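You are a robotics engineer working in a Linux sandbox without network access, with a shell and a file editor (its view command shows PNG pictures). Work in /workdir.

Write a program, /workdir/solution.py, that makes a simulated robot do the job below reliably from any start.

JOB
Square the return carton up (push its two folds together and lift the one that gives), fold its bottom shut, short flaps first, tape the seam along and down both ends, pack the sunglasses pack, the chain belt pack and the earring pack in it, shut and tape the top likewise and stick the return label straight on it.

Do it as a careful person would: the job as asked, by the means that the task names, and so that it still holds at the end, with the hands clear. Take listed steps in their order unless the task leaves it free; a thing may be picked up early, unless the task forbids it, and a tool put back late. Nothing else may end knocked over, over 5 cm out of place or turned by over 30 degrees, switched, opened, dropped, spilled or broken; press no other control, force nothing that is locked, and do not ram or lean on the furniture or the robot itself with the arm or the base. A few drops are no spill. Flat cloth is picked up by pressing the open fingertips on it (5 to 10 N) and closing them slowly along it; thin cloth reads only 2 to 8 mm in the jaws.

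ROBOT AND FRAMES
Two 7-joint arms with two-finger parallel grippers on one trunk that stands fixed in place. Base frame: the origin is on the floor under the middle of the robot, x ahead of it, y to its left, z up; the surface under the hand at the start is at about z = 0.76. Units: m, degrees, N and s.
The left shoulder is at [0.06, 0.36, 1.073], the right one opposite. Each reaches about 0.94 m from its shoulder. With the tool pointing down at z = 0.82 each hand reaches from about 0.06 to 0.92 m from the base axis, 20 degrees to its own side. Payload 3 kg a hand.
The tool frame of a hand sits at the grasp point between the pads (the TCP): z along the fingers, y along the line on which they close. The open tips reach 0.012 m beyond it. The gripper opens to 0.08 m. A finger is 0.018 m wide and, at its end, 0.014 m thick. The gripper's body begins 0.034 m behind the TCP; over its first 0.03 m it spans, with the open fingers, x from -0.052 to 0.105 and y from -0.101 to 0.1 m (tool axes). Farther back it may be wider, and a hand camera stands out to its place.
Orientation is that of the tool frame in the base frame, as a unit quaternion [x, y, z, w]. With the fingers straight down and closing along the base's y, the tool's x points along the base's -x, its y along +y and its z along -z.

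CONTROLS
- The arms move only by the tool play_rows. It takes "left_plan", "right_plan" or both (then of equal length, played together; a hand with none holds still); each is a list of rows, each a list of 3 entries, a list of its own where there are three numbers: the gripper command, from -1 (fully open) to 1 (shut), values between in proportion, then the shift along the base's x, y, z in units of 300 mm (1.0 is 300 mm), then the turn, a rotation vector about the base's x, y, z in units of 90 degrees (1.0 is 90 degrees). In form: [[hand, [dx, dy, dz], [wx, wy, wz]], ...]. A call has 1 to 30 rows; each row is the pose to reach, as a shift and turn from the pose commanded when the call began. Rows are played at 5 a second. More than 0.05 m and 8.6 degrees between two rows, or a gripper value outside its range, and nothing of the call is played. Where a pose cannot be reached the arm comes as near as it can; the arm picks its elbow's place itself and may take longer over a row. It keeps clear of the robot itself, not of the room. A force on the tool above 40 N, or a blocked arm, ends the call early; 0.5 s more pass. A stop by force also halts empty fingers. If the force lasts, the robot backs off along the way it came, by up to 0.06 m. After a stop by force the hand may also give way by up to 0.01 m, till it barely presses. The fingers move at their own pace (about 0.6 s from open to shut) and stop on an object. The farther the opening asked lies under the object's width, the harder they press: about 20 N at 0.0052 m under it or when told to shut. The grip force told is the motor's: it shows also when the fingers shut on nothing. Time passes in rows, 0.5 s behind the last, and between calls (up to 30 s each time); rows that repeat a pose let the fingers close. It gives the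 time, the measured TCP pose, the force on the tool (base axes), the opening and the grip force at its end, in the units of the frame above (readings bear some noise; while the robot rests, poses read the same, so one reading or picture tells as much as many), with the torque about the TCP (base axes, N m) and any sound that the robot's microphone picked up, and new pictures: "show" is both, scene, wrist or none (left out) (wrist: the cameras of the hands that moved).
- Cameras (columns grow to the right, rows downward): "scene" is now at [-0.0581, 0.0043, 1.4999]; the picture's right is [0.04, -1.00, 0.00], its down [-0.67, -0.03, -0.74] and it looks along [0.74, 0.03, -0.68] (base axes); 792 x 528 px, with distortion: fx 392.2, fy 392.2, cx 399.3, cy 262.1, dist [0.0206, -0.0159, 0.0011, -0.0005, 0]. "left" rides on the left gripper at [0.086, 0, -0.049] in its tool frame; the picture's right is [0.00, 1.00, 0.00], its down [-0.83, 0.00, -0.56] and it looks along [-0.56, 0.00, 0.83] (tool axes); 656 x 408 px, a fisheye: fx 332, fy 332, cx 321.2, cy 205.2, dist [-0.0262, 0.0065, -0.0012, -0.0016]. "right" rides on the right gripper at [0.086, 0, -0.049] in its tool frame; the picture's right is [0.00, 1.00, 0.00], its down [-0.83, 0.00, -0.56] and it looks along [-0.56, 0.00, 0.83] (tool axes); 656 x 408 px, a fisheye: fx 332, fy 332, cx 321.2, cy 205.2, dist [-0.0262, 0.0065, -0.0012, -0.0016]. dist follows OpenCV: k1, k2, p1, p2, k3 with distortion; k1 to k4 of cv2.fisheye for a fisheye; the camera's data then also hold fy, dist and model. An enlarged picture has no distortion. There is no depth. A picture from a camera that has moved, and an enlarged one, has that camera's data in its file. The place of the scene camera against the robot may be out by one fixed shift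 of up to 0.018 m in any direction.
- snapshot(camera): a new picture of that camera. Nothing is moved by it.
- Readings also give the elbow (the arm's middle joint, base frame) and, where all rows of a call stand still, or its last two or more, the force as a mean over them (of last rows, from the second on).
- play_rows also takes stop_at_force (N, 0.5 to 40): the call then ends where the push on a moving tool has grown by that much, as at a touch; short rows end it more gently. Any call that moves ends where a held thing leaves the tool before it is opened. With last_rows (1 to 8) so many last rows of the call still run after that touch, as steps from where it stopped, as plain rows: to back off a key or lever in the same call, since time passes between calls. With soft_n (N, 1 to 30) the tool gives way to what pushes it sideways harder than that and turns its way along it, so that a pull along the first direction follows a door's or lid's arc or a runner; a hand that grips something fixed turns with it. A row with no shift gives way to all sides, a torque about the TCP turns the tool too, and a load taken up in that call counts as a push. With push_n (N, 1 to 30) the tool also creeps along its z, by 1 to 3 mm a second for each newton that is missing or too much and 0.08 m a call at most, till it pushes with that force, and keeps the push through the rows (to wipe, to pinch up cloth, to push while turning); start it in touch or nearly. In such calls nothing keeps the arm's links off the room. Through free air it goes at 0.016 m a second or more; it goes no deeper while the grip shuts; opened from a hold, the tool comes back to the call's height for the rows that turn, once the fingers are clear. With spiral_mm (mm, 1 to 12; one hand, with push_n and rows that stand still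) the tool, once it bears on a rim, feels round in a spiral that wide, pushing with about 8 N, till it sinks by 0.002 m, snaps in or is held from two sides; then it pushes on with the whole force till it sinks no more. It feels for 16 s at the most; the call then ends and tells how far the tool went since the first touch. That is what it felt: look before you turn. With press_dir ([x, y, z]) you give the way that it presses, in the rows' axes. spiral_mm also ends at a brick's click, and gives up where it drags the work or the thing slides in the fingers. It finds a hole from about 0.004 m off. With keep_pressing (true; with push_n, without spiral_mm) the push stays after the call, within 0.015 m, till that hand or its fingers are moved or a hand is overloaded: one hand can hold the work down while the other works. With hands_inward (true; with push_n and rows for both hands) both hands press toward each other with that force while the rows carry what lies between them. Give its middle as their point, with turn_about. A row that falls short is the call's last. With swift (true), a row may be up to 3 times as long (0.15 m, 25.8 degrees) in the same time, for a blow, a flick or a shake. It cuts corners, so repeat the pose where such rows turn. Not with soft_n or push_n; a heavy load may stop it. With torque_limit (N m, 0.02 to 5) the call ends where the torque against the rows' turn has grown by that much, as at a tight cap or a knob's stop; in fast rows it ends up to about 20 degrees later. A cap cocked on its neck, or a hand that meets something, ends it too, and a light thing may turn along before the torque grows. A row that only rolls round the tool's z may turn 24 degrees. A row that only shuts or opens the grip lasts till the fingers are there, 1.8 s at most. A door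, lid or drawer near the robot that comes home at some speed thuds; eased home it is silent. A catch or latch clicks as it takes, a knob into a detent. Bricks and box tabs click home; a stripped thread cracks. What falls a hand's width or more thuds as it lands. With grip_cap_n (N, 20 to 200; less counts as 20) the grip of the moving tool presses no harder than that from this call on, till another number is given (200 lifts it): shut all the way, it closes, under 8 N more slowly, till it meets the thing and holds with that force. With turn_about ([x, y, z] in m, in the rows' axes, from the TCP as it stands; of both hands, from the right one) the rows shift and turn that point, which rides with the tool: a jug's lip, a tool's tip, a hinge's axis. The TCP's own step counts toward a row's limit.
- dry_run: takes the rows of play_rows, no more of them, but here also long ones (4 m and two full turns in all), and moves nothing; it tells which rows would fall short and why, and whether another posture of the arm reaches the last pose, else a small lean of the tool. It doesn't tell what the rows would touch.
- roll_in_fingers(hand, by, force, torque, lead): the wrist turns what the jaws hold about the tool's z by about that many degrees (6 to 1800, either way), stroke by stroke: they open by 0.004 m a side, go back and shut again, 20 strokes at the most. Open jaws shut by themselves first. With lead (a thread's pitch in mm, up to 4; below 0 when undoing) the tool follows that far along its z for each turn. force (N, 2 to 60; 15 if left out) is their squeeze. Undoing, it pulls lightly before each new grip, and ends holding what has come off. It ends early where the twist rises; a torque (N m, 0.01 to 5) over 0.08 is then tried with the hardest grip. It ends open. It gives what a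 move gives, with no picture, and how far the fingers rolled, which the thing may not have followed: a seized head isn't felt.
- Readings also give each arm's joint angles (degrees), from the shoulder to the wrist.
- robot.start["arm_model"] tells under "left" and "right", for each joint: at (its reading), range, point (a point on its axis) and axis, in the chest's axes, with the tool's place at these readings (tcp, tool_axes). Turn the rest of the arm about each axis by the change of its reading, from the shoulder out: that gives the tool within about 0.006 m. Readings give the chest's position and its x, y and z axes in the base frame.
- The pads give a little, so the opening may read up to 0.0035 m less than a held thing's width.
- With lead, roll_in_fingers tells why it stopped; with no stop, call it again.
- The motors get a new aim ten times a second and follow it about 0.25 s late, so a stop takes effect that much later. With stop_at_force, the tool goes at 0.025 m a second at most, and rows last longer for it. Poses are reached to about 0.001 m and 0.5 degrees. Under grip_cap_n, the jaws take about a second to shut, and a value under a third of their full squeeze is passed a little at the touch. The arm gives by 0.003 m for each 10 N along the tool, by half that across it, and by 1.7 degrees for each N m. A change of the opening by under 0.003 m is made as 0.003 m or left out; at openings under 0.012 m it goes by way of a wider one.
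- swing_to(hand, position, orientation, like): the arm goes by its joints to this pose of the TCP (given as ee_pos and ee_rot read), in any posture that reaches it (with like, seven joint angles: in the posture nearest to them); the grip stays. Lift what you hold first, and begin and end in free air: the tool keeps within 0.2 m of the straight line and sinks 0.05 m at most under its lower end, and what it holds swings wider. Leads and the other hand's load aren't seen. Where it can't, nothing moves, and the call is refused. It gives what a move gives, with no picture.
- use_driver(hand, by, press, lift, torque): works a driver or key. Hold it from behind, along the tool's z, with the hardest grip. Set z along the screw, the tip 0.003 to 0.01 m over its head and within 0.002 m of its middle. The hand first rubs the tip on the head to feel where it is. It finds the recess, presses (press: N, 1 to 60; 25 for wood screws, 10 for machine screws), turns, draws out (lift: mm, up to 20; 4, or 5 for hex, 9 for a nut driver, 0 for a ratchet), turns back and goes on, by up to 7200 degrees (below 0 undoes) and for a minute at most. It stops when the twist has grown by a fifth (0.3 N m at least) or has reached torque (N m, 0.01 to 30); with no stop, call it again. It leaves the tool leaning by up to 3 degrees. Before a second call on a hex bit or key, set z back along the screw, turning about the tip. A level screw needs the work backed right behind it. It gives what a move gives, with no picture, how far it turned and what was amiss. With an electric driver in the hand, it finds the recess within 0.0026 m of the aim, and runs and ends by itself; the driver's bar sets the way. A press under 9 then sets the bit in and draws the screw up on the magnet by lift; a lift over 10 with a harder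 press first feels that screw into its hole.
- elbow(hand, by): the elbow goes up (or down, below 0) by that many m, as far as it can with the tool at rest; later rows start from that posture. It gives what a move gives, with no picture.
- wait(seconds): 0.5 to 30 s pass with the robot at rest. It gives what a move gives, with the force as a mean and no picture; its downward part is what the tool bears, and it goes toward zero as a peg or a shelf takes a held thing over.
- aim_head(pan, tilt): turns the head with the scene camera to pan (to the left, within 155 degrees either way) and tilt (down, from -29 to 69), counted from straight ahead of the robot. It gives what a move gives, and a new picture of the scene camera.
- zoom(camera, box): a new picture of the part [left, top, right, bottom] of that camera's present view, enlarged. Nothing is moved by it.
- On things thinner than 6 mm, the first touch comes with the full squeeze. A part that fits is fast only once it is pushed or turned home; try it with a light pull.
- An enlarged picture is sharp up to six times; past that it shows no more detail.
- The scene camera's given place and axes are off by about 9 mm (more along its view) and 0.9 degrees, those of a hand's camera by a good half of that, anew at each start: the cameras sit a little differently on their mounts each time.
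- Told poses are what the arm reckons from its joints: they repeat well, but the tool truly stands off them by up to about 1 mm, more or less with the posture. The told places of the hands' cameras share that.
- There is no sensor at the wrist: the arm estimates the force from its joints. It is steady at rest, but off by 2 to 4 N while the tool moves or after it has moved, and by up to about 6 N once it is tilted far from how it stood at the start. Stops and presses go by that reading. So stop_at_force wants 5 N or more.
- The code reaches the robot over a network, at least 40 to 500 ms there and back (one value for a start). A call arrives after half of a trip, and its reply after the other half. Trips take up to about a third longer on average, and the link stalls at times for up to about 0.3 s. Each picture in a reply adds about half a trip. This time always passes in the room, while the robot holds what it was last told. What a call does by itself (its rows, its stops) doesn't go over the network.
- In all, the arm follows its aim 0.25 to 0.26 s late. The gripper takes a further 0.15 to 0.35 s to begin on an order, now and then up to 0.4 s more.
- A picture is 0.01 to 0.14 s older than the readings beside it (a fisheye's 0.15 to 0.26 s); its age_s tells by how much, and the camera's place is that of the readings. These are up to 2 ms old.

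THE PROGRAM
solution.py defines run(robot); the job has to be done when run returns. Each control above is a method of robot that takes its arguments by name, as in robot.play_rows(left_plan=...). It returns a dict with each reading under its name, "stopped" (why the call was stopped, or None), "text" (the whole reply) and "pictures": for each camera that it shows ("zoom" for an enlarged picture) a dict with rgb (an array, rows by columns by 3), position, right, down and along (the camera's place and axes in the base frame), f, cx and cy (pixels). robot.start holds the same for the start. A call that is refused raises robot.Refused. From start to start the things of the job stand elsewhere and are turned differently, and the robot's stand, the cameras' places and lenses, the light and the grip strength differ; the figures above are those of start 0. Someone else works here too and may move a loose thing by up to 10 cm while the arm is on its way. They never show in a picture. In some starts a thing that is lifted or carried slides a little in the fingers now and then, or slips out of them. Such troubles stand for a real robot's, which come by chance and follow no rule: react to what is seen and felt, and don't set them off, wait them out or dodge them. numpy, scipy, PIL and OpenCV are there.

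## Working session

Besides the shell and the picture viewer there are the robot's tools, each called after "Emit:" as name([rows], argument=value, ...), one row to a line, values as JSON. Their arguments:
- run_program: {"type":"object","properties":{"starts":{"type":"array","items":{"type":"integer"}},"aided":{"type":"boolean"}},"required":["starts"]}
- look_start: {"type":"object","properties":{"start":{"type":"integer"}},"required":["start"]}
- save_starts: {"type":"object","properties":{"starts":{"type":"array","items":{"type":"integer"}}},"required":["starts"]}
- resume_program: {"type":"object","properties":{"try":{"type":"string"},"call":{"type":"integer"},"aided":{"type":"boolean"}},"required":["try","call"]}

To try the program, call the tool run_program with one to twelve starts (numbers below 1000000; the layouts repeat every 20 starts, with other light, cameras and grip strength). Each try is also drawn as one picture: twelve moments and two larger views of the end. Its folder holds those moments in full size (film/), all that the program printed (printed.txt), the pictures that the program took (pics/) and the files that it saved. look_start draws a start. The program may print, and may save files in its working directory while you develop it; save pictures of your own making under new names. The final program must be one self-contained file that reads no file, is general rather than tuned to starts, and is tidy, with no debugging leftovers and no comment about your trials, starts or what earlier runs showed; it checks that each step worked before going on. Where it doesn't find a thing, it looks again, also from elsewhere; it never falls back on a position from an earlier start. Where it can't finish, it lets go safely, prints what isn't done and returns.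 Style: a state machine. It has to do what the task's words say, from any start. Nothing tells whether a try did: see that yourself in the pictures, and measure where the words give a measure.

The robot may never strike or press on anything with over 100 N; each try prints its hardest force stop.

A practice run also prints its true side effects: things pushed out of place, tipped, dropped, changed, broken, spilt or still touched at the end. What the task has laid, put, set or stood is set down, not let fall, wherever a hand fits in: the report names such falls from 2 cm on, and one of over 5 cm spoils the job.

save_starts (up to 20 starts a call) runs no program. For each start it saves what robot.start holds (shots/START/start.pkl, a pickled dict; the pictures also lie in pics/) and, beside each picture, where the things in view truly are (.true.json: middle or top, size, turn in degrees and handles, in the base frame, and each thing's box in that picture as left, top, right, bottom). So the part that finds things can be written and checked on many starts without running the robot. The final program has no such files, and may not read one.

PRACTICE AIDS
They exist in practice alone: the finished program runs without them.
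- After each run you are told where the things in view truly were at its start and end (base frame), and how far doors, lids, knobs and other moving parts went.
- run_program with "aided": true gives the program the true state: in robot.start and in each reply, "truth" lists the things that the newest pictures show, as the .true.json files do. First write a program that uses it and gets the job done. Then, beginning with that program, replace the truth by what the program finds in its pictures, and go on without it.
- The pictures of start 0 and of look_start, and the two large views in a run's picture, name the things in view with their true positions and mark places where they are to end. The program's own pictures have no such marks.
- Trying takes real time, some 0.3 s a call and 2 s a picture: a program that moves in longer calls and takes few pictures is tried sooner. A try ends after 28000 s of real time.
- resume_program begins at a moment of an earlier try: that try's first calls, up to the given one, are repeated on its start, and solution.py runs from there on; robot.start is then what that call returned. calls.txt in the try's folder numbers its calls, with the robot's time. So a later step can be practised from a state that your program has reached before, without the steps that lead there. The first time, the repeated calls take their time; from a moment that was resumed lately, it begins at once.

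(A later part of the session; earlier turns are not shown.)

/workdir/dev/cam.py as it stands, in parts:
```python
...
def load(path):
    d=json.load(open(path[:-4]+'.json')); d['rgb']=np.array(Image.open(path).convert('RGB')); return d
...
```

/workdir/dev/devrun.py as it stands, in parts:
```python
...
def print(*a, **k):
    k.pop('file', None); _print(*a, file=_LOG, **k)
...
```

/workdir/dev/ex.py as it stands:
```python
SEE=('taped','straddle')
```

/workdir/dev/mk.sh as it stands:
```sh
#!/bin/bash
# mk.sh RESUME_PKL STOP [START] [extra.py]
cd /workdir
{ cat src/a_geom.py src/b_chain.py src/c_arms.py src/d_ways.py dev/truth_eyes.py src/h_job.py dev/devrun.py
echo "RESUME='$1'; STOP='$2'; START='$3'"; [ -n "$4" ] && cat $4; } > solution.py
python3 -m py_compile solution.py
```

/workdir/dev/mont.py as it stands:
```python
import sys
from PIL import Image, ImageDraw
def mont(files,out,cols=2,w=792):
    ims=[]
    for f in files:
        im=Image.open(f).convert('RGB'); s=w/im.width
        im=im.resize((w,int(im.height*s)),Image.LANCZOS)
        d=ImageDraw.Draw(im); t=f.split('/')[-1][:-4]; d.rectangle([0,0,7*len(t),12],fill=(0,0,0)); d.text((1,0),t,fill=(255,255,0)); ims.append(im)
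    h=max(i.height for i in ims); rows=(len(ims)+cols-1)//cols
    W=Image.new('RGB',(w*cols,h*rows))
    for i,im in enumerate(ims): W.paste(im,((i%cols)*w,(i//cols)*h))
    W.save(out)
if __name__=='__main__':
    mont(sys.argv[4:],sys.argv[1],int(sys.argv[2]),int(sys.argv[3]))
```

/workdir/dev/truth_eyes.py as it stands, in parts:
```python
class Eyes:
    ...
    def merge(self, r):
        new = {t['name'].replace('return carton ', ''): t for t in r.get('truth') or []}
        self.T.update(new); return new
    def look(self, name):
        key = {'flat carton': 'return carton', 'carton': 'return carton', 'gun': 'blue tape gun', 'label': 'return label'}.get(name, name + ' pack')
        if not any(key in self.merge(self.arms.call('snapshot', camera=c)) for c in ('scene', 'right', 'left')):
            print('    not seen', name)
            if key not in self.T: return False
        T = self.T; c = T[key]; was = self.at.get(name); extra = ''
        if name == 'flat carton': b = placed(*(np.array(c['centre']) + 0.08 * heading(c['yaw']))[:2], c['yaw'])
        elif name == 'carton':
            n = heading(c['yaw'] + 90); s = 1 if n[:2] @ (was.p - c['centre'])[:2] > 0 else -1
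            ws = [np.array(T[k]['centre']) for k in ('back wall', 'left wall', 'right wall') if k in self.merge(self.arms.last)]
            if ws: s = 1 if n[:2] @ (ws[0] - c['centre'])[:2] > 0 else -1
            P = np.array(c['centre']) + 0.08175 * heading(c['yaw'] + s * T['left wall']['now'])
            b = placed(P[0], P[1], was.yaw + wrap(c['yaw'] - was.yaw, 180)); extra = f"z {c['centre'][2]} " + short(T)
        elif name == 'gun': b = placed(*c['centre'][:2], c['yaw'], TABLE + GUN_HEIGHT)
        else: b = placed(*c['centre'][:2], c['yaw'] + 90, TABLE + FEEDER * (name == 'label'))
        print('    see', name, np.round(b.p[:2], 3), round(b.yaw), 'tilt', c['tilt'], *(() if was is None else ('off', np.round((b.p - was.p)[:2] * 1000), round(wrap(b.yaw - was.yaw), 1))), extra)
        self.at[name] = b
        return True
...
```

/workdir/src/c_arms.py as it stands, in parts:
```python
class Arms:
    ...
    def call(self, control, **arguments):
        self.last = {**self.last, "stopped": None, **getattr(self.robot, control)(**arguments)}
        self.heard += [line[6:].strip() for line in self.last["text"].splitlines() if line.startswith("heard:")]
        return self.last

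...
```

Emit:
run_program(starts=[4,0,3,8,13,19], aided=true)

```text
start 4: the program ran to its end; ended at 7 s after 6 calls; force stops 0; side effects: none; picture: runs/041_start4/film.png
truly, at the start (base frame, m): return carton middle [0.576, -0.169, 0.762], turned -93.0 degrees; sunglasses pack middle [0.717, 0.073, 0.78], turned -89.0 degrees; return carton inside top [0.531, -0.167, 0.843], turned -93.0 degrees; chain belt pack middle [0.533, 0.075, 0.778], turned 137.0 degrees; earring pack middle [0.537, 0.192, 0.774], turned -92.0 degrees; return label middle [0.673, 0.253, 0.835], turned -119.0 degrees; return carton back wall middle [0.567, -0.329, 0.771], turned to 178.0 degrees (shut 90.0, open 0.0); return carton back top flap middle [0.659, -0.334, 0.771], turned to 0.0 degrees (shut 90.0, open 0.0); return carton back bottom flap middle [0.476, -0.324, 0.771], turned to 0.0 degrees (shut 90.0, open 0.0); return carton right bottom flap middle [0.478, -0.354, 0.765], turned to -0.0 degrees (shut 90.0, open 0.0); return carton front top flap middle [0.667, -0.174, 0.762], turned to 0.0 degrees (shut 90.0, open 0.0); return carton left wall middle [0.577, -0.139, 0.768], turned to 2.0 degrees (shut 90.0, open 0.0); blue tape gun middle [0.654, -0.563, 0.789], turned 19.0 degrees; return carton front bottom flap middle [0.484, -0.164, 0.762], turned to 0.0 degrees (shut 90.0, open 0.0); return carton left top flap middle [0.664, -0.144, 0.768], turned to 0.0 degrees (shut 90.0, open 0.0); return carton left bottom flap middle [0.49, -0.135, 0.768], turned to 0.0 degrees (shut 90.0, open 0.0)
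truly, at the end (base frame, m): return carton middle [0.576, -0.169, 0.762], turned -93.0 degrees; sunglasses pack middle [0.717, 0.073, 0.78], turned -89.0 degrees; return carton inside top [0.531, -0.167, 0.843], turned -93.0 degrees; chain belt pack middle [0.533, 0.075, 0.778], turned 137.0 degrees; earring pack middle [0.537, 0.192, 0.774], turned -92.0 degrees; return label middle [0.673, 0.253, 0.835], turned -119.0 degrees
truly, parts that move: return carton back wall turns from 90 (shut) to 0 (open) degrees: 178 at the start, 178 to 178 on the way, 178 at the end; return carton back top flap turns from 90 (shut) to 0 (open) degrees: 0 at the start, 0 to 0 on the way, 0 at the end; return carton back bottom flap turns from 90 (shut) to 0 (open) degrees: 0 at the start, 0 to 0 on the way, 0 at the end; return carton right bottom flap turns from 90 (shut) to 0 (open) degrees: -0 at the start, -0 to -0 on the way, -0 at the end; return carton front top flap turns from 90 (shut) to 0 (open) degrees: 0 at the start, 0 to 0 on the way, 0 at the end; return carton left wall turns from 90 (shut) to 0 (open) degrees: 2 at the start, 2 to 2 on the way, 2 at the end; return carton front bottom flap turns from 90 (shut) to 0 (open) degrees: 0 at the start, 0 to 0 on the way, 0 at the end; return carton left top flap turns from 90 (shut) to 0 (open) degrees: 0 at the start, 0 to 0 on the way, 0 at the end
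FAILED in survey bottom Trouble('the gun is not seen')

start 0: the program ran to its end; ended at 6 s after 6 calls; force stops 0; side effects: none; picture: runs/041_start0/film.png
truly, at the start (base frame, m): return carton middle [0.703, -0.091, 0.762], turned -103.0 degrees; sunglasses pack middle [0.819, 0.085, 0.78], turned -98.0 degrees; return carton inside top [0.66, -0.081, 0.843], turned -103.0 degrees; chain belt pack middle [0.629, 0.132, 0.778], turned 46.0 degrees; earring pack middle [0.68, 0.278, 0.774], turned 38.0 degrees; return label middle [0.787, 0.259, 0.835], turned -93.0 degrees; return carton back bottom flap middle [0.577, -0.226, 0.771], turned to 0.0 degrees (shut 90.0, open 0.0); return carton right bottom flap middle [0.574, -0.256, 0.765], turned to -0.0 degrees (shut 90.0, open 0.0); return carton back wall middle [0.666, -0.247, 0.771], turned to 178.0 degrees (shut 90.0, open 0.0); return carton front bottom flap middle [0.614, -0.07, 0.762], turned to 0.0 degrees (shut 90.0, open 0.0); return carton left bottom flap middle [0.625, -0.042, 0.768], turned to 0.0 degrees (shut 90.0, open 0.0); return carton left wall middle [0.71, -0.062, 0.768], turned to 2.0 degrees (shut 90.0, open 0.0); return carton back top flap middle [0.755, -0.268, 0.771], turned to 0.0 degrees (shut 90.0, open 0.0); return carton front top flap middle [0.792, -0.112, 0.762], turned to 0.0 degrees (shut 90.0, open 0.0); return carton left top flap middle [0.795, -0.082, 0.768], turned to 0.0 degrees (shut 90.0, open 0.0)
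truly, at the end (base frame, m): return carton middle [0.703, -0.091, 0.762], turned -103.0 degrees; sunglasses pack middle [0.819, 0.085, 0.78], turned -98.0 degrees; return carton inside top [0.66, -0.081, 0.843], turned -103.0 degrees; chain belt pack middle [0.629, 0.132, 0.778], turned 46.0 degrees; earring pack middle [0.68, 0.278, 0.774], turned 38.0 degrees; return label middle [0.787, 0.259, 0.835], turned -93.0 degrees
truly, parts that move: return carton back bottom flap turns from 90 (shut) to 0 (open) degrees: 0 at the start, 0 to 0 on the way, 0 at the end; return carton right bottom flap turns from 90 (shut) to 0 (open) degrees: -0 at the start, -0 to -0 on the way, -0 at the end; return carton back wall turns from 90 (shut) to 0 (open) degrees: 178 at the start, 178 to 178 on the way, 178 at the end; return carton front bottom flap turns from 90 (shut) to 0 (open) degrees: 0 at the start, 0 to 0 on the way, 0 at the end; return carton left bottom flap turns from 90 (shut) to 0 (open) degrees: 0 at the start, 0 to 0 on the way, 0 at the end; return carton left wall turns from 90 (shut) to 0 (open) degrees: 2 at the start, 2 to 2 on the way, 2 at the end; return carton back top flap turns from 90 (shut) to 0 (open) degrees: 0 at the start, 0 to 0 on the way, 0 at the end; return carton front top flap turns from 90 (shut) to 0 (open) degrees: 0 at the start, 0 to 0 on the way, 0 at the end
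FAILED in survey bottom Trouble('the gun is not seen')

start 3: the program ran to its end; ended at 4 s after 6 calls; force stops 0; side effects: none; picture: runs/041_start3/film.png
truly, at the start (base frame, m): return carton middle [0.442, -0.144, 0.762], turned -64.0 degrees; sunglasses pack middle [0.594, 0.143, 0.78], turned -82.0 degrees; return carton inside top [0.401, -0.164, 0.843], turned -64.0 degrees; chain belt pack middle [0.424, 0.124, 0.778], turned -62.0 degrees; earring pack middle [0.441, 0.248, 0.774], turned 60.0 degrees; return label middle [0.579, 0.279, 0.835], turned -97.0 degrees; label feeder middle [0.605, 0.276, 0.797], turned -97.0 degrees; return carton left wall middle [0.428, -0.117, 0.768], turned to 2.0 degrees (shut 90.0, open 0.0); return carton left top flap middle [0.507, -0.079, 0.768], turned to 0.0 degrees (shut 90.0, open 0.0); return carton front top flap middle [0.524, -0.105, 0.762], turned to 0.0 degrees (shut 90.0, open 0.0); return carton back wall middle [0.511, -0.288, 0.771], turned to 178.0 degrees (shut 90.0, open 0.0); return carton back top flap middle [0.593, -0.249, 0.771], turned to 0.0 degrees (shut 90.0, open 0.0); return carton left bottom flap middle [0.35, -0.155, 0.768], turned to 0.0 degrees (shut 90.0, open 0.0); return carton front bottom flap middle [0.359, -0.184, 0.762], turned to 0.0 degrees (shut 90.0, open 0.0); return carton back bottom flap middle [0.428, -0.328, 0.771], turned to 0.0 degrees (shut 90.0, open 0.0); leaflet middle [0.82, -0.15, 0.893], turned -90.0 degrees
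truly, at the end (base frame, m): return carton middle [0.442, -0.144, 0.762], turned -64.0 degrees; sunglasses pack middle [0.594, 0.143, 0.78], turned -82.0 degrees; return carton inside top [0.401, -0.164, 0.843], turned -64.0 degrees; chain belt pack middle [0.424, 0.124, 0.778], turned -62.0 degrees; earring pack middle [0.441, 0.248, 0.774], turned 60.0 degrees; return label middle [0.579, 0.279, 0.835], turned -97.0 degrees
truly, parts that move: return carton left wall turns from 90 (shut) to 0 (open) degrees: 2 at the start, 2 to 2 on the way, 2 at the end; return carton left top flap turns from 90 (shut) to 0 (open) degrees: 0 at the start, 0 to 0 on the way, 0 at the end; return carton front top flap turns from 90 (shut) to 0 (open) degrees: 0 at the start, 0 to 0 on the way, 0 at the end; return carton back wall turns from 90 (shut) to 0 (open) degrees: 178 at the start, 178 to 178 on the way, 178 at the end; return carton back top flap turns from 90 (shut) to 0 (open) degrees: 0 at the start, 0 to 0 on the way, 0 at the end; return carton left bottom flap turns from 90 (shut) to 0 (open) degrees: 0 at the start, 0 to 0 on the way, 0 at the end; return carton front bottom flap turns from 90 (shut) to 0 (open) degrees: 0 at the start, 0 to 0 on the way, 0 at the end; return carton back bottom flap turns from 90 (shut) to 0 (open) degrees: 0 at the start, 0 to 0 on the way, 0 at the end
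FAILED in survey bottom Trouble('the gun is not seen')

start 8: the program ran to its end; ended at 5 s after 6 calls; force stops 0; side effects: none; picture: runs/041_start8/film.png
truly, at the start (base frame, m): return carton middle [0.498, -0.232, 0.762], turned -82.0 degrees; sunglasses pack middle [0.635, 0.013, 0.78], turned -90.0 degrees; return carton inside top [0.454, -0.239, 0.843], turned -82.0 degrees; chain belt pack middle [0.464, -0.014, 0.778], turned 67.0 degrees; earring pack middle [0.49, 0.107, 0.774], turned -24.0 degrees; return label middle [0.647, 0.143, 0.835], turned -83.0 degrees; return carton back wall middle [0.521, -0.39, 0.771], turned to 178.0 degrees (shut 90.0, open 0.0); return carton back bottom flap middle [0.431, -0.404, 0.771], turned to 0.0 degrees (shut 90.0, open 0.0); return carton back top flap middle [0.611, -0.377, 0.771], turned to 0.0 degrees (shut 90.0, open 0.0); return carton left wall middle [0.494, -0.202, 0.768], turned to 2.0 degrees (shut 90.0, open 0.0); return carton front bottom flap middle [0.408, -0.245, 0.762], turned to 0.0 degrees (shut 90.0, open 0.0); return carton left bottom flap middle [0.407, -0.215, 0.768], turned to 0.0 degrees (shut 90.0, open 0.0); return carton front top flap middle [0.588, -0.219, 0.762], turned to 0.0 degrees (shut 90.0, open 0.0); return carton left top flap middle [0.58, -0.19, 0.768], turned to 0.0 degrees (shut 90.0, open 0.0); label feeder middle [0.673, 0.146, 0.797], turned -83.0 degrees; blue tape gun middle [0.605, -0.604, 0.789], turned 9.0 degrees
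truly, at the end (base frame, m): return carton middle [0.498, -0.232, 0.762], turned -82.0 degrees; sunglasses pack middle [0.635, 0.013, 0.78], turned -90.0 degrees; return carton inside top [0.454, -0.239, 0.843], turned -82.0 degrees; chain belt pack middle [0.464, -0.014, 0.778], turned 67.0 degrees; earring pack middle [0.49, 0.107, 0.774], turned -24.0 degrees; return label middle [0.647, 0.143, 0.835], turned -83.0 degrees
truly, parts that move: return carton back wall turns from 90 (shut) to 0 (open) degrees: 178 at the start, 178 to 178 on the way, 178 at the end; return carton back bottom flap turns from 90 (shut) to 0 (open) degrees: 0 at the start, 0 to 0 on the way, 0 at the end; return carton back top flap turns from 90 (shut) to 0 (open) degrees: 0 at the start, 0 to 0 on the way, 0 at the end; return carton left wall turns from 90 (shut) to 0 (open) degrees: 2 at the start, 2 to 2 on the way, 2 at the end; return carton front bottom flap turns from 90 (shut) to 0 (open) degrees: 0 at the start, 0 to 0 on the way, 0 at the end; return carton left bottom flap turns from 90 (shut) to 0 (open) degrees: 0 at the start, 0 to 0 on the way, 0 at the end; return carton front top flap turns from 90 (shut) to 0 (open) degrees: 0 at the start, 0 to 0 on the way, 0 at the end; return carton left top flap turns from 90 (shut) to 0 (open) degrees: 0 at the start, 0 to 0 on the way, 0 at the end
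FAILED in survey bottom Trouble('the gun is not seen')

start 13: the program ran to its end; ended at 6 s after 6 calls; force stops 0; side effects: none; picture: runs/041_start13/film.png
truly, at the start (base frame, m): return carton middle [0.584, -0.11, 0.762], turned -84.0 degrees; sunglasses pack middle [0.659, 0.131, 0.78], turned -66.0 degrees; return carton inside top [0.54, -0.115, 0.843], turned -84.0 degrees; chain belt pack middle [0.461, 0.1, 0.778], turned -126.0 degrees; earring pack middle [0.448, 0.212, 0.774], turned -75.0 degrees; return label middle [0.639, 0.268, 0.835], turned -80.0 degrees; return carton back wall middle [0.602, -0.269, 0.771], turned to 178.0 degrees (shut 90.0, open 0.0); return carton back top flap middle [0.693, -0.259, 0.771], turned to 0.0 degrees (shut 90.0, open 0.0); return carton back bottom flap middle [0.511, -0.279, 0.771], turned to 0.0 degrees (shut 90.0, open 0.0); label feeder middle [0.665, 0.272, 0.797], turned -80.0 degrees; return carton right bottom flap middle [0.518, -0.308, 0.765], turned to -0.0 degrees (shut 90.0, open 0.0); blue tape gun middle [0.598, -0.523, 0.789], turned 14.0 degrees; leaflet middle [0.87, -0.15, 0.893], turned -90.0 degrees; return carton front top flap middle [0.675, -0.1, 0.762], turned to 0.0 degrees (shut 90.0, open 0.0); return carton left wall middle [0.581, -0.08, 0.768], turned to 2.0 degrees (shut 90.0, open 0.0); return carton front bottom flap middle [0.493, -0.12, 0.762], turned to 0.0 degrees (shut 90.0, open 0.0)
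truly, at the end (base frame, m): return carton middle [0.584, -0.11, 0.762], turned -84.0 degrees; sunglasses pack middle [0.659, 0.131, 0.78], turned -66.0 degrees; return carton inside top [0.54, -0.115, 0.843], turned -84.0 degrees; chain belt pack middle [0.461, 0.1, 0.778], turned -126.0 degrees; earring pack middle [0.448, 0.212, 0.774], turned -75.0 degrees; return label middle [0.639, 0.268, 0.835], turned -80.0 degrees
truly, parts that move: return carton back wall turns from 90 (shut) to 0 (open) degrees: 178 at the start, 178 to 178 on the way, 178 at the end; return carton back top flap turns from 90 (shut) to 0 (open) degrees: 0 at the start, 0 to 0 on the way, 0 at the end; return carton back bottom flap turns from 90 (shut) to 0 (open) degrees: 0 at the start, 0 to 0 on the way, 0 at the end; return carton right bottom flap turns from 90 (shut) to 0 (open) degrees: -0 at the start, -0 to -0 on the way, -0 at the end; return carton front top flap turns from 90 (shut) to 0 (open) degrees: 0 at the start, 0 to 0 on the way, 0 at the end; return carton left wall turns from 90 (shut) to 0 (open) degrees: 2 at the start, 2 to 2 on the way, 2 at the end; return carton front bottom flap turns from 90 (shut) to 0 (open) degrees: 0 at the start, 0 to 0 on the way, 0 at the end; return carton left top flap turns from 90 (shut) to 0 (open) degrees: 0 at the start, 0 to 0 on the way, 0 at the end
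FAILED in survey bottom Trouble('the gun is not seen')

start 19: the program ran to its end; ended at 5 s after 6 calls; force stops 0; side effects: none; picture: runs/041_start19/film.png
truly, at the start (base frame, m): return carton middle [0.586, -0.235, 0.762], turned -74.0 degrees; sunglasses pack middle [0.727, -0.001, 0.78], turned -84.0 degrees; return carton inside top [0.543, -0.247, 0.843], turned -74.0 degrees; chain belt pack middle [0.558, -0.011, 0.778], turned -91.0 degrees; earring pack middle [0.548, 0.161, 0.774], turned -119.0 degrees; return label middle [0.702, 0.153, 0.835], turned -89.0 degrees; label feeder middle [0.728, 0.153, 0.797], turned -89.0 degrees; return carton back bottom flap middle [0.543, -0.414, 0.771], turned to 0.0 degrees (shut 90.0, open 0.0); return carton front bottom flap middle [0.498, -0.261, 0.762], turned to 0.0 degrees (shut 90.0, open 0.0); return carton back wall middle [0.631, -0.388, 0.771], turned to 178.0 degrees (shut 90.0, open 0.0); return carton left bottom flap middle [0.493, -0.231, 0.768], turned to 0.0 degrees (shut 90.0, open 0.0); return carton left wall middle [0.577, -0.206, 0.768], turned to 2.0 degrees (shut 90.0, open 0.0); return carton back top flap middle [0.719, -0.362, 0.771], turned to 0.0 degrees (shut 90.0, open 0.0); return carton front top flap middle [0.673, -0.209, 0.762], turned to 0.0 degrees (shut 90.0, open 0.0); return carton left top flap middle [0.661, -0.181, 0.768], turned to 0.0 degrees (shut 90.0, open 0.0); leaflet middle [0.92, -0.25, 0.893], turned -90.0 degrees
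truly, at the end (base frame, m): return carton middle [0.586, -0.235, 0.762], turned -74.0 degrees; sunglasses pack middle [0.727, -0.001, 0.78], turned -84.0 degrees; return carton inside top [0.543, -0.247, 0.843], turned -74.0 degrees; chain belt pack middle [0.558, -0.011, 0.778], turned -91.0 degrees; earring pack middle [0.548, 0.161, 0.774], turned -119.0 degrees; return label middle [0.702, 0.153, 0.835], turned -89.0 degrees
truly, parts that move: return carton back bottom flap turns from 90 (shut) to 0 (open) degrees: 0 at the start, 0 to 0 on the way, 0 at the end; return carton front bottom flap turns from 90 (shut) to 0 (open) degrees: 0 at the start, 0 to 0 on the way, 0 at the end; return carton back wall turns from 90 (shut) to 0 (open) degrees: 178 at the start, 178 to 178 on the way, 178 at the end; return carton left bottom flap turns from 90 (shut) to 0 (open) degrees: 0 at the start, 0 to 0 on the way, 0 at the end; return carton left wall turns from 90 (shut) to 0 (open) degrees: 2 at the start, 2 to 2 on the way, 2 at the end; return carton back top flap turns from 90 (shut) to 0 (open) degrees: 0 at the start, 0 to 0 on the way, 0 at the end; return carton front top flap turns from 90 (shut) to 0 (open) degrees: 0 at the start, 0 to 0 on the way, 0 at the end; return carton left top flap turns from 90 (shut) to 0 (open) degrees: 0 at the start, 0 to 0 on the way, 0 at the end
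FAILED in survey bottom Trouble('the gun is not seen')
```

```bash
cd /workdir && cat runs/041_start4/log.txt; ls runs/041_start4/pics; python3 dev/mont.py /tmp/m.png 2 660 $(ls runs/041_start4/pics/*scene.png | tail -1) $(ls runs/041_start0/pics/*scene.png | tail -1) $(ls runs/041_start8/pics/*scene.png | tail -1)  $(ls runs/041_start8/pics/*right.png | tail -1)
```

```text
== survey call 0 t=0.0 rt=0
    see flat carton [ 0.572 -0.249] -93 tilt 0 
    not seen gun
Traceback (most recent call last):
  File "solution.py", line 1046, in run
    try: state = getattr(job, state)()
                 ~~~~~~~~~~~~~~~~~~~^^
  File "solution.py", line 677, in survey
    self.see(name)
    ~~~~~~~~^^^^^^
  File "solution.py", line 651, in see
    raise Trouble(f"the {name} is not seen")
<run_path>.Trouble: the gun is not seen
  failed t=4.3 | l F[-0.3 1.4 -2.4] o80.0 | r F[1.4 0.3 1.2] o80.0
000_left.json
000_left.png
000_right.json
000_right.png
000_scene.json
000_scene.png
003_scene.json
003_scene.png
004_scene.json
004_scene.png
005_right.json
005_right.png
006_left.json
006_left.png
```

View /tmp/m.png

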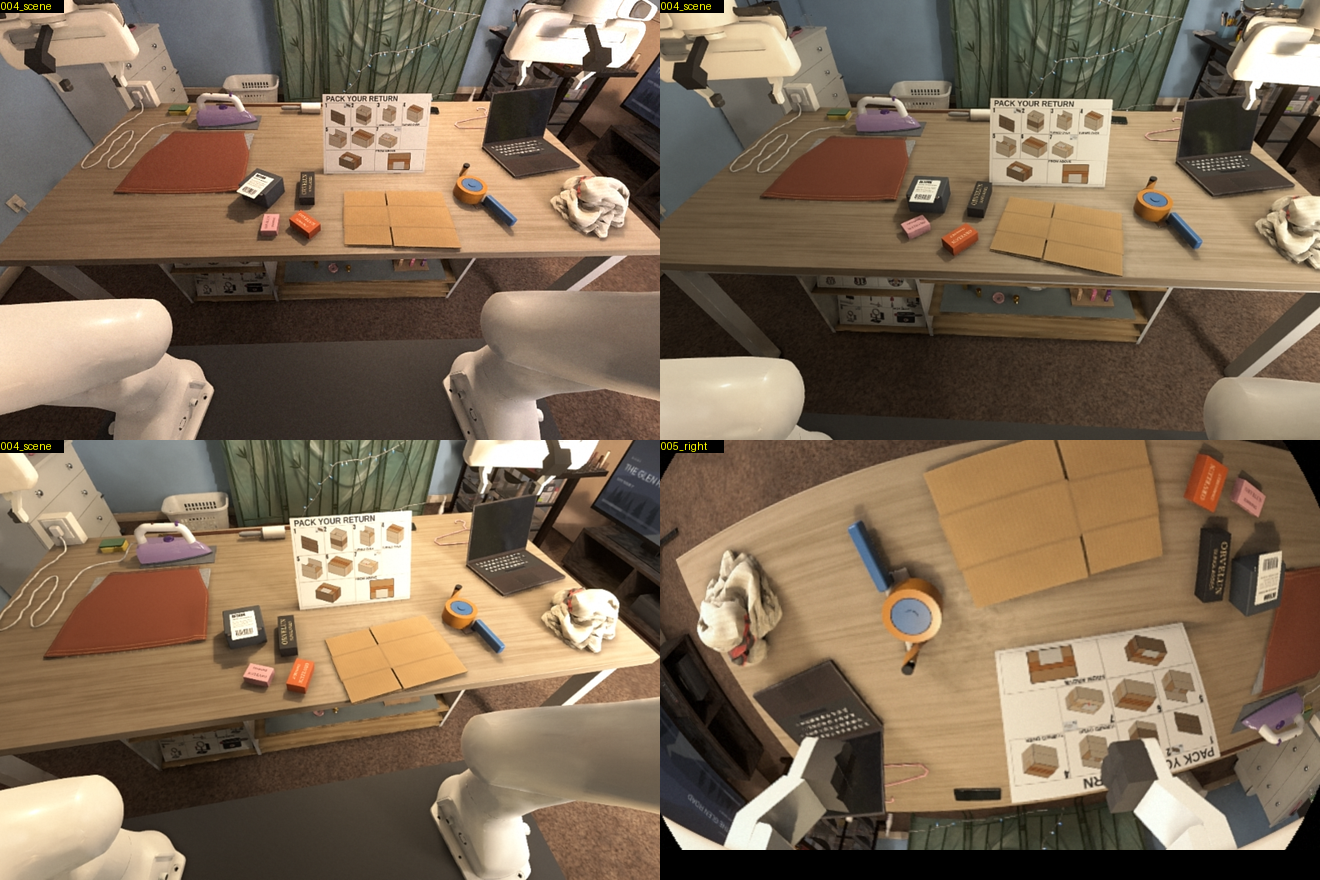

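```bash
cd /workdir && python3 - <<'EOF'
s=open('dev/truth_eyes.py').read()
s=s.replace("""        if not any(key in self.merge(self.arms.call('snapshot', camera=c)) for c in ('scene', 'right', 'left')):""",
"""        boxes = {'gun': [[490, 130, 720, 330], [560, 130, 790, 330]]}.get(name, [])
        if not (any(key in self.merge(self.arms.call('zoom', camera='scene', box=b)) for b in boxes)
                or any(key in self.merge(self.arms.call('snapshot', camera=c)) for c in ('scene', 'right', 'left'))):""")
open('dev/truth_eyes.py','w').write(s)
EOF
dev/mk.sh "" label "" dev/ex.py
```

```text
(no output)
```

Emit:
run_program(starts=[4,0,3,8,13,19], aided=true)

```text
start 4: the program ran to its end; ended at 8 s after 8 calls; force stops 0; side effects: none; picture: runs/042_start4/film.png
truly, at the start (base frame, m): return carton middle [0.576, -0.169, 0.762], turned -93.0 degrees; sunglasses pack middle [0.717, 0.073, 0.78], turned -89.0 degrees; return carton inside top [0.531, -0.167, 0.843], turned -93.0 degrees; chain belt pack middle [0.533, 0.075, 0.778], turned 137.0 degrees; earring pack middle [0.537, 0.192, 0.774], turned -92.0 degrees; return label middle [0.673, 0.253, 0.835], turned -119.0 degrees; return carton back wall middle [0.567, -0.329, 0.771], turned to 178.0 degrees (shut 90.0, open 0.0); return carton back top flap middle [0.659, -0.334, 0.771], turned to 0.0 degrees (shut 90.0, open 0.0); return carton back bottom flap middle [0.476, -0.324, 0.771], turned to 0.0 degrees (shut 90.0, open 0.0); return carton right bottom flap middle [0.478, -0.354, 0.765], turned to -0.0 degrees (shut 90.0, open 0.0); return carton front top flap middle [0.667, -0.174, 0.762], turned to 0.0 degrees (shut 90.0, open 0.0); return carton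 left wall middle [0.577, -0.139, 0.768], turned to 2.0 degrees (shut 90.0, open 0.0); blue tape gun middle [0.654, -0.563, 0.789], turned 19.0 degrees; return carton front bottom flap middle [0.484, -0.164, 0.762], turned to 0.0 degrees (shut 90.0, open 0.0); return carton left top flap middle [0.664, -0.144, 0.768], turned to 0.0 degrees (shut 90.0, open 0.0); return carton left bottom flap middle [0.49, -0.135, 0.768], turned to 0.0 degrees (shut 90.0, open 0.0)
truly, at the end (base frame, m): return carton middle [0.576, -0.169, 0.762], turned -93.0 degrees; sunglasses pack middle [0.717, 0.073, 0.78], turned -89.0 degrees; return carton inside top [0.531, -0.167, 0.843], turned -93.0 degrees; chain belt pack middle [0.533, 0.075, 0.778], turned 137.0 degrees; earring pack middle [0.537, 0.192, 0.774], turned -92.0 degrees; return label middle [0.673, 0.253, 0.835], turned -119.0 degrees
truly, parts that move: return carton back wall turns from 90 (shut) to 0 (open) degrees: 178 at the start, 178 to 178 on the way, 178 at the end; return carton back top flap turns from 90 (shut) to 0 (open) degrees: 0 at the start, 0 to 0 on the way, 0 at the end; return carton back bottom flap turns from 90 (shut) to 0 (open) degrees: 0 at the start, 0 to 0 on the way, 0 at the end; return carton right bottom flap turns from 90 (shut) to 0 (open) degrees: -0 at the start, -0 to -0 on the way, -0 at the end; return carton front top flap turns from 90 (shut) to 0 (open) degrees: 0 at the start, 0 to 0 on the way, 0 at the end; return carton left wall turns from 90 (shut) to 0 (open) degrees: 2 at the start, 2 to 2 on the way, 2 at the end; return carton front bottom flap turns from 90 (shut) to 0 (open) degrees: 0 at the start, 0 to 0 on the way, 0 at the end; return carton left top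 flap turns from 90 (shut) to 0 (open) degrees: 0 at the start, 0 to 0 on the way, 0 at the end
FAILED in survey bottom Trouble('the gun is not seen')

start 0: the program ran to its end; ended at 6 s after 8 calls; force stops 0; side effects: none; picture: runs/042_start0/film.png
truly, at the start (base frame, m): return carton middle [0.703, -0.091, 0.762], turned -103.0 degrees; sunglasses pack middle [0.819, 0.085, 0.78], turned -98.0 degrees; return carton inside top [0.66, -0.081, 0.843], turned -103.0 degrees; chain belt pack middle [0.629, 0.132, 0.778], turned 46.0 degrees; earring pack middle [0.68, 0.278, 0.774], turned 38.0 degrees; return label middle [0.787, 0.259, 0.835], turned -93.0 degrees; return carton back bottom flap middle [0.577, -0.226, 0.771], turned to 0.0 degrees (shut 90.0, open 0.0); return carton right bottom flap middle [0.574, -0.256, 0.765], turned to -0.0 degrees (shut 90.0, open 0.0); return carton back wall middle [0.666, -0.247, 0.771], turned to 178.0 degrees (shut 90.0, open 0.0); return carton front bottom flap middle [0.614, -0.07, 0.762], turned to 0.0 degrees (shut 90.0, open 0.0); return carton left bottom flap middle [0.625, -0.042, 0.768], turned to 0.0 degrees (shut 90.0, open 0.0); return carton left wall middle [0.71, -0.062, 0.768], turned to 2.0 degrees (shut 90.0, open 0.0); return carton back top flap middle [0.755, -0.268, 0.771], turned to 0.0 degrees (shut 90.0, open 0.0); return carton front top flap middle [0.792, -0.112, 0.762], turned to 0.0 degrees (shut 90.0, open 0.0); return carton left top flap middle [0.795, -0.082, 0.768], turned to 0.0 degrees (shut 90.0, open 0.0)
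truly, at the end (base frame, m): return carton middle [0.703, -0.091, 0.762], turned -103.0 degrees; sunglasses pack middle [0.819, 0.085, 0.78], turned -98.0 degrees; return carton inside top [0.66, -0.081, 0.843], turned -103.0 degrees; chain belt pack middle [0.629, 0.132, 0.778], turned 46.0 degrees; earring pack middle [0.68, 0.278, 0.774], turned 38.0 degrees; return label middle [0.787, 0.259, 0.835], turned -93.0 degrees
truly, parts that move: return carton back bottom flap turns from 90 (shut) to 0 (open) degrees: 0 at the start, 0 to 0 on the way, 0 at the end; return carton right bottom flap turns from 90 (shut) to 0 (open) degrees: -0 at the start, -0 to -0 on the way, -0 at the end; return carton back wall turns from 90 (shut) to 0 (open) degrees: 178 at the start, 178 to 178 on the way, 178 at the end; return carton front bottom flap turns from 90 (shut) to 0 (open) degrees: 0 at the start, 0 to 0 on the way, 0 at the end; return carton left bottom flap turns from 90 (shut) to 0 (open) degrees: 0 at the start, 0 to 0 on the way, 0 at the end; return carton left wall turns from 90 (shut) to 0 (open) degrees: 2 at the start, 2 to 2 on the way, 2 at the end; return carton back top flap turns from 90 (shut) to 0 (open) degrees: 0 at the start, 0 to 0 on the way, 0 at the end; return carton front top flap turns from 90 (shut) to 0 (open) degrees: 0 at the start, 0 to 0 on the way, 0 at the end
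FAILED in survey bottom Trouble('the gun is not seen')

start 3: the program ran to its end; ended at 5 s after 8 calls; force stops 0; side effects: none; picture: runs/042_start3/film.png
truly, at the start (base frame, m): return carton middle [0.442, -0.144, 0.762], turned -64.0 degrees; sunglasses pack middle [0.594, 0.143, 0.78], turned -82.0 degrees; return carton inside top [0.401, -0.164, 0.843], turned -64.0 degrees; chain belt pack middle [0.424, 0.124, 0.778], turned -62.0 degrees; earring pack middle [0.441, 0.248, 0.774], turned 60.0 degrees; return label middle [0.579, 0.279, 0.835], turned -97.0 degrees; label feeder middle [0.605, 0.276, 0.797], turned -97.0 degrees; return carton left wall middle [0.428, -0.117, 0.768], turned to 2.0 degrees (shut 90.0, open 0.0); return carton left top flap middle [0.507, -0.079, 0.768], turned to 0.0 degrees (shut 90.0, open 0.0); return carton front top flap middle [0.524, -0.105, 0.762], turned to 0.0 degrees (shut 90.0, open 0.0); return carton back wall middle [0.511, -0.288, 0.771], turned to 178.0 degrees (shut 90.0, open 0.0); return carton back top flap middle [0.593, -0.249, 0.771], turned to 0.0 degrees (shut 90.0, open 0.0); return carton left bottom flap middle [0.35, -0.155, 0.768], turned to 0.0 degrees (shut 90.0, open 0.0); return carton front bottom flap middle [0.359, -0.184, 0.762], turned to 0.0 degrees (shut 90.0, open 0.0); return carton back bottom flap middle [0.428, -0.328, 0.771], turned to 0.0 degrees (shut 90.0, open 0.0); leaflet middle [0.82, -0.15, 0.893], turned -90.0 degrees
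truly, at the end (base frame, m): return carton middle [0.442, -0.144, 0.762], turned -64.0 degrees; sunglasses pack middle [0.594, 0.143, 0.78], turned -82.0 degrees; return carton inside top [0.401, -0.164, 0.843], turned -64.0 degrees; chain belt pack middle [0.424, 0.124, 0.778], turned -62.0 degrees; earring pack middle [0.441, 0.248, 0.774], turned 60.0 degrees; return label middle [0.579, 0.279, 0.835], turned -97.0 degrees
truly, parts that move: return carton left wall turns from 90 (shut) to 0 (open) degrees: 2 at the start, 2 to 2 on the way, 2 at the end; return carton left top flap turns from 90 (shut) to 0 (open) degrees: 0 at the start, 0 to 0 on the way, 0 at the end; return carton front top flap turns from 90 (shut) to 0 (open) degrees: 0 at the start, 0 to 0 on the way, 0 at the end; return carton back wall turns from 90 (shut) to 0 (open) degrees: 178 at the start, 178 to 178 on the way, 178 at the end; return carton back top flap turns from 90 (shut) to 0 (open) degrees: 0 at the start, 0 to 0 on the way, 0 at the end; return carton left bottom flap turns from 90 (shut) to 0 (open) degrees: 0 at the start, 0 to 0 on the way, 0 at the end; return carton front bottom flap turns from 90 (shut) to 0 (open) degrees: 0 at the start, 0 to 0 on the way, 0 at the end; return carton back bottom flap turns from 90 (shut) to 0 (open) degrees: 0 at the start, 0 to 0 on the way, 0 at the end
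FAILED in survey bottom Trouble('the gun is not seen')

start 8: the program ran to its end; ended at 5 s after 8 calls; force stops 0; side effects: none; picture: runs/042_start8/film.png
truly, at the start (base frame, m): return carton middle [0.498, -0.232, 0.762], turned -82.0 degrees; sunglasses pack middle [0.635, 0.013, 0.78], turned -90.0 degrees; return carton inside top [0.454, -0.239, 0.843], turned -82.0 degrees; chain belt pack middle [0.464, -0.014, 0.778], turned 67.0 degrees; earring pack middle [0.49, 0.107, 0.774], turned -24.0 degrees; return label middle [0.647, 0.143, 0.835], turned -83.0 degrees; return carton back wall middle [0.521, -0.39, 0.771], turned to 178.0 degrees (shut 90.0, open 0.0); return carton back bottom flap middle [0.431, -0.404, 0.771], turned to 0.0 degrees (shut 90.0, open 0.0); return carton back top flap middle [0.611, -0.377, 0.771], turned to 0.0 degrees (shut 90.0, open 0.0); return carton left wall middle [0.494, -0.202, 0.768], turned to 2.0 degrees (shut 90.0, open 0.0); return carton front bottom flap middle [0.408, -0.245, 0.762], turned to 0.0 degrees (shut 90.0, open 0.0); return carton left bottom flap middle [0.407, -0.215, 0.768], turned to 0.0 degrees (shut 90.0, open 0.0); return carton front top flap middle [0.588, -0.219, 0.762], turned to 0.0 degrees (shut 90.0, open 0.0); return carton left top flap middle [0.58, -0.19, 0.768], turned to 0.0 degrees (shut 90.0, open 0.0); label feeder middle [0.673, 0.146, 0.797], turned -83.0 degrees; blue tape gun middle [0.605, -0.604, 0.789], turned 9.0 degrees
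truly, at the end (base frame, m): return carton middle [0.498, -0.232, 0.762], turned -82.0 degrees; sunglasses pack middle [0.635, 0.013, 0.78], turned -90.0 degrees; return carton inside top [0.454, -0.239, 0.843], turned -82.0 degrees; chain belt pack middle [0.464, -0.014, 0.778], turned 67.0 degrees; earring pack middle [0.49, 0.107, 0.774], turned -24.0 degrees; return label middle [0.647, 0.143, 0.835], turned -83.0 degrees
truly, parts that move: return carton back wall turns from 90 (shut) to 0 (open) degrees: 178 at the start, 178 to 178 on the way, 178 at the end; return carton back bottom flap turns from 90 (shut) to 0 (open) degrees: 0 at the start, 0 to 0 on the way, 0 at the end; return carton back top flap turns from 90 (shut) to 0 (open) degrees: 0 at the start, 0 to 0 on the way, 0 at the end; return carton left wall turns from 90 (shut) to 0 (open) degrees: 2 at the start, 2 to 2 on the way, 2 at the end; return carton front bottom flap turns from 90 (shut) to 0 (open) degrees: 0 at the start, 0 to 0 on the way, 0 at the end; return carton left bottom flap turns from 90 (shut) to 0 (open) degrees: 0 at the start, 0 to 0 on the way, 0 at the end; return carton front top flap turns from 90 (shut) to 0 (open) degrees: 0 at the start, 0 to 0 on the way, 0 at the end; return carton left top flap turns from 90 (shut) to 0 (open) degrees: 0 at the start, 0 to 0 on the way, 0 at the end
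FAILED in survey bottom Trouble('the gun is not seen')

start 13: the program ran to its end; ended at 7 s after 8 calls; force stops 0; side effects: none; picture: runs/042_start13/film.png
truly, at the start (base frame, m): return carton middle [0.584, -0.11, 0.762], turned -84.0 degrees; sunglasses pack middle [0.659, 0.131, 0.78], turned -66.0 degrees; return carton inside top [0.54, -0.115, 0.843], turned -84.0 degrees; chain belt pack middle [0.461, 0.1, 0.778], turned -126.0 degrees; earring pack middle [0.448, 0.212, 0.774], turned -75.0 degrees; return label middle [0.639, 0.268, 0.835], turned -80.0 degrees; return carton back wall middle [0.602, -0.269, 0.771], turned to 178.0 degrees (shut 90.0, open 0.0); return carton back top flap middle [0.693, -0.259, 0.771], turned to 0.0 degrees (shut 90.0, open 0.0); return carton back bottom flap middle [0.511, -0.279, 0.771], turned to 0.0 degrees (shut 90.0, open 0.0); label feeder middle [0.665, 0.272, 0.797], turned -80.0 degrees; return carton right bottom flap middle [0.518, -0.308, 0.765], turned to -0.0 degrees (shut 90.0, open 0.0); blue tape gun middle [0.598, -0.523, 0.789], turned 14.0 degrees; leaflet middle [0.87, -0.15, 0.893], turned -90.0 degrees; return carton front top flap middle [0.675, -0.1, 0.762], turned to 0.0 degrees (shut 90.0, open 0.0); return carton left wall middle [0.581, -0.08, 0.768], turned to 2.0 degrees (shut 90.0, open 0.0); return carton front bottom flap middle [0.493, -0.12, 0.762], turned to 0.0 degrees (shut 90.0, open 0.0)
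truly, at the end (base frame, m): return carton middle [0.584, -0.11, 0.762], turned -84.0 degrees; sunglasses pack middle [0.659, 0.131, 0.78], turned -66.0 degrees; return carton inside top [0.54, -0.115, 0.843], turned -84.0 degrees; chain belt pack middle [0.461, 0.1, 0.778], turned -126.0 degrees; earring pack middle [0.448, 0.212, 0.774], turned -75.0 degrees; return label middle [0.639, 0.268, 0.835], turned -80.0 degrees
truly, parts that move: return carton back wall turns from 90 (shut) to 0 (open) degrees: 178 at the start, 178 to 178 on the way, 178 at the end; return carton back top flap turns from 90 (shut) to 0 (open) degrees: 0 at the start, 0 to 0 on the way, 0 at the end; return carton back bottom flap turns from 90 (shut) to 0 (open) degrees: 0 at the start, 0 to 0 on the way, 0 at the end; return carton right bottom flap turns from 90 (shut) to 0 (open) degrees: -0 at the start, -0 to -0 on the way, -0 at the end; return carton front top flap turns from 90 (shut) to 0 (open) degrees: 0 at the start, 0 to 0 on the way, 0 at the end; return carton left wall turns from 90 (shut) to 0 (open) degrees: 2 at the start, 2 to 2 on the way, 2 at the end; return carton front bottom flap turns from 90 (shut) to 0 (open) degrees: 0 at the start, 0 to 0 on the way, 0 at the end; return carton left top flap turns from 90 (shut) to 0 (open) degrees: 0 at the start, 0 to 0 on the way, 0 at the end
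FAILED in survey bottom Trouble('the gun is not seen')

start 19: the program ran to its end; ended at 6 s after 8 calls; force stops 0; side effects: none; picture: runs/042_start19/film.png
truly, at the start (base frame, m): return carton middle [0.586, -0.235, 0.762], turned -74.0 degrees; sunglasses pack middle [0.727, -0.001, 0.78], turned -84.0 degrees; return carton inside top [0.543, -0.247, 0.843], turned -74.0 degrees; chain belt pack middle [0.558, -0.011, 0.778], turned -91.0 degrees; earring pack middle [0.548, 0.161, 0.774], turned -119.0 degrees; return label middle [0.702, 0.153, 0.835], turned -89.0 degrees; label feeder middle [0.728, 0.153, 0.797], turned -89.0 degrees; return carton back bottom flap middle [0.543, -0.414, 0.771], turned to 0.0 degrees (shut 90.0, open 0.0); return carton front bottom flap middle [0.498, -0.261, 0.762], turned to 0.0 degrees (shut 90.0, open 0.0); return carton back wall middle [0.631, -0.388, 0.771], turned to 178.0 degrees (shut 90.0, open 0.0); return carton left bottom flap middle [0.493, -0.231, 0.768], turned to 0.0 degrees (shut 90.0, open 0.0); return carton left wall middle [0.577, -0.206, 0.768], turned to 2.0 degrees (shut 90.0, open 0.0); return carton back top flap middle [0.719, -0.362, 0.771], turned to 0.0 degrees (shut 90.0, open 0.0); return carton front top flap middle [0.673, -0.209, 0.762], turned to 0.0 degrees (shut 90.0, open 0.0); return carton left top flap middle [0.661, -0.181, 0.768], turned to 0.0 degrees (shut 90.0, open 0.0); leaflet middle [0.92, -0.25, 0.893], turned -90.0 degrees
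truly, at the end (base frame, m): return carton middle [0.586, -0.235, 0.762], turned -74.0 degrees; sunglasses pack middle [0.727, -0.001, 0.78], turned -84.0 degrees; return carton inside top [0.543, -0.247, 0.843], turned -74.0 degrees; chain belt pack middle [0.558, -0.011, 0.778], turned -91.0 degrees; earring pack middle [0.548, 0.161, 0.774], turned -119.0 degrees; return label middle [0.702, 0.153, 0.835], turned -89.0 degrees
truly, parts that move: return carton back bottom flap turns from 90 (shut) to 0 (open) degrees: 0 at the start, 0 to 0 on the way, 0 at the end; return carton front bottom flap turns from 90 (shut) to 0 (open) degrees: 0 at the start, 0 to 0 on the way, 0 at the end; return carton back wall turns from 90 (shut) to 0 (open) degrees: 178 at the start, 178 to 178 on the way, 178 at the end; return carton left bottom flap turns from 90 (shut) to 0 (open) degrees: 0 at the start, 0 to 0 on the way, 0 at the end; return carton left wall turns from 90 (shut) to 0 (open) degrees: 2 at the start, 2 to 2 on the way, 2 at the end; return carton back top flap turns from 90 (shut) to 0 (open) degrees: 0 at the start, 0 to 0 on the way, 0 at the end; return carton front top flap turns from 90 (shut) to 0 (open) degrees: 0 at the start, 0 to 0 on the way, 0 at the end; return carton left top flap turns from 90 (shut) to 0 (open) degrees: 0 at the start, 0 to 0 on the way, 0 at the end
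FAILED in survey bottom Trouble('the gun is not seen')
```

```bash
cd /workdir && grep -n "gun" dev/truth_eyes.py; ls runs/042_start4/pics; python3 - <<'EOF'
import json,glob
for s in range(20):
    o=[]
    for f in sorted(glob.glob(f'shots/{s}/pics/*.true.json')):
        T=json.load(open(f))['things']; o.append((f.split('_')[-1][:5],len(T),[t['name'] for t in T if 'gun' in t['name'] or 'tape' in t['name']]))
    print(s,o)
EOF
grep -h "see gun\|not seen" runs/039_start4/log.txt runs/039_start4/printed.txt runs/040_start*/log.txt 2>/dev/null | head
```

```text
10:        key = {'flat carton': 'return carton', 'carton': 'return carton', 'gun': 'blue tape gun', 'label': 'return label'}.get(name, name + ' pack')
11:        boxes = {'gun': [[490, 130, 720, 330], [560, 130, 790, 330]]}.get(name, [])
24:        elif name == 'gun': b = placed(*c['centre'][:2], c['yaw'], TABLE + GUN_HEIGHT)
000_left.json
000_left.png
000_right.json
000_right.png
000_scene.json
000_scene.png
003_scene.json
003_scene.png
004_zoom.json
004_zoom.png
005_zoom.json
005_zoom.png
006_scene.json
006_scene.png
007_right.json
007_right.png
008_left.json
008_left.png
0 [('left.', 15, []), ('right', 15, []), ('scene', 15, [])]
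1 [('left.', 16, []), ('right', 16, []), ('scene', 16, [])]
2 [('left.', 16, ['blue tape gun']), ('right', 16, ['blue tape gun']), ('scene', 16, ['blue tape gun'])]
3 [('left.', 16, []), ('right', 16, []), ('scene', 16, [])]
4 [('left.', 16, ['blue tape gun']), ('right', 16, ['blue tape gun']), ('scene', 16, ['blue tape gun'])]
5 [('left.', 16, ['blue tape gun']), ('right', 16, ['blue tape gun']), ('scene', 16, ['blue tape gun'])]
6 [('left.', 16, []), ('right', 16, []), ('scene', 16, [])]
7 [('left.', 16, []), ('right', 16, []), ('scene', 16, [])]
8 [('left.', 16, ['blue tape gun']), ('right', 16, ['blue tape gun']), ('scene', 16, ['blue tape gun'])]
9 [('left.', 16, ['blue tape gun']), ('right', 16, ['blue tape gun']), ('scene', 16, ['blue tape gun'])]
10 [('left.', 15, []), ('right', 15, []), ('scene', 15, [])]
11 [('left.', 16, ['blue tape gun']), ('right', 16, ['blue tape gun']), ('scene', 16, ['blue tape gun'])]
12 [('left.', 16, ['blue tape gun']), ('right', 16, ['blue tape gun']), ('scene', 16, ['blue tape gun'])]
13 [('left.', 16, ['blue tape gun']), ('right', 16, ['blue tape gun']), ('scene', 16, ['blue tape gun'])]
14 [('left.', 16, []), ('right', 16, []), ('scene', 16, [])]
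15 [('left.', 16, []), ('right', 16, []), ('scene', 16, [])]
16 [('left.', 16, []), ('right', 16, []), ('scene', 16, [])]
17 [('left.', 16, []), ('right', 16, []), ('scene', 16, [])]
18 [('left.', 16, []), ('right', 16, []), ('scene', 16, [])]
19 [('left.', 16, []), ('right', 16, []), ('scene', 16, [])]
    not seen gun
    raise Trouble(f"the {name} is not seen")
<run_path>.Trouble: the gun is not seen
    see gun [ 0.598 -0.523] 14 tilt 0 
    not seen gun
    raise Trouble(f"the {name} is not seen")
<run_path>.Trouble: the gun is not seen
    see gun [ 0.554 -0.502] 4 tilt 0 
    not seen gun
    raise Trouble(f"the {name} is not seen")
```

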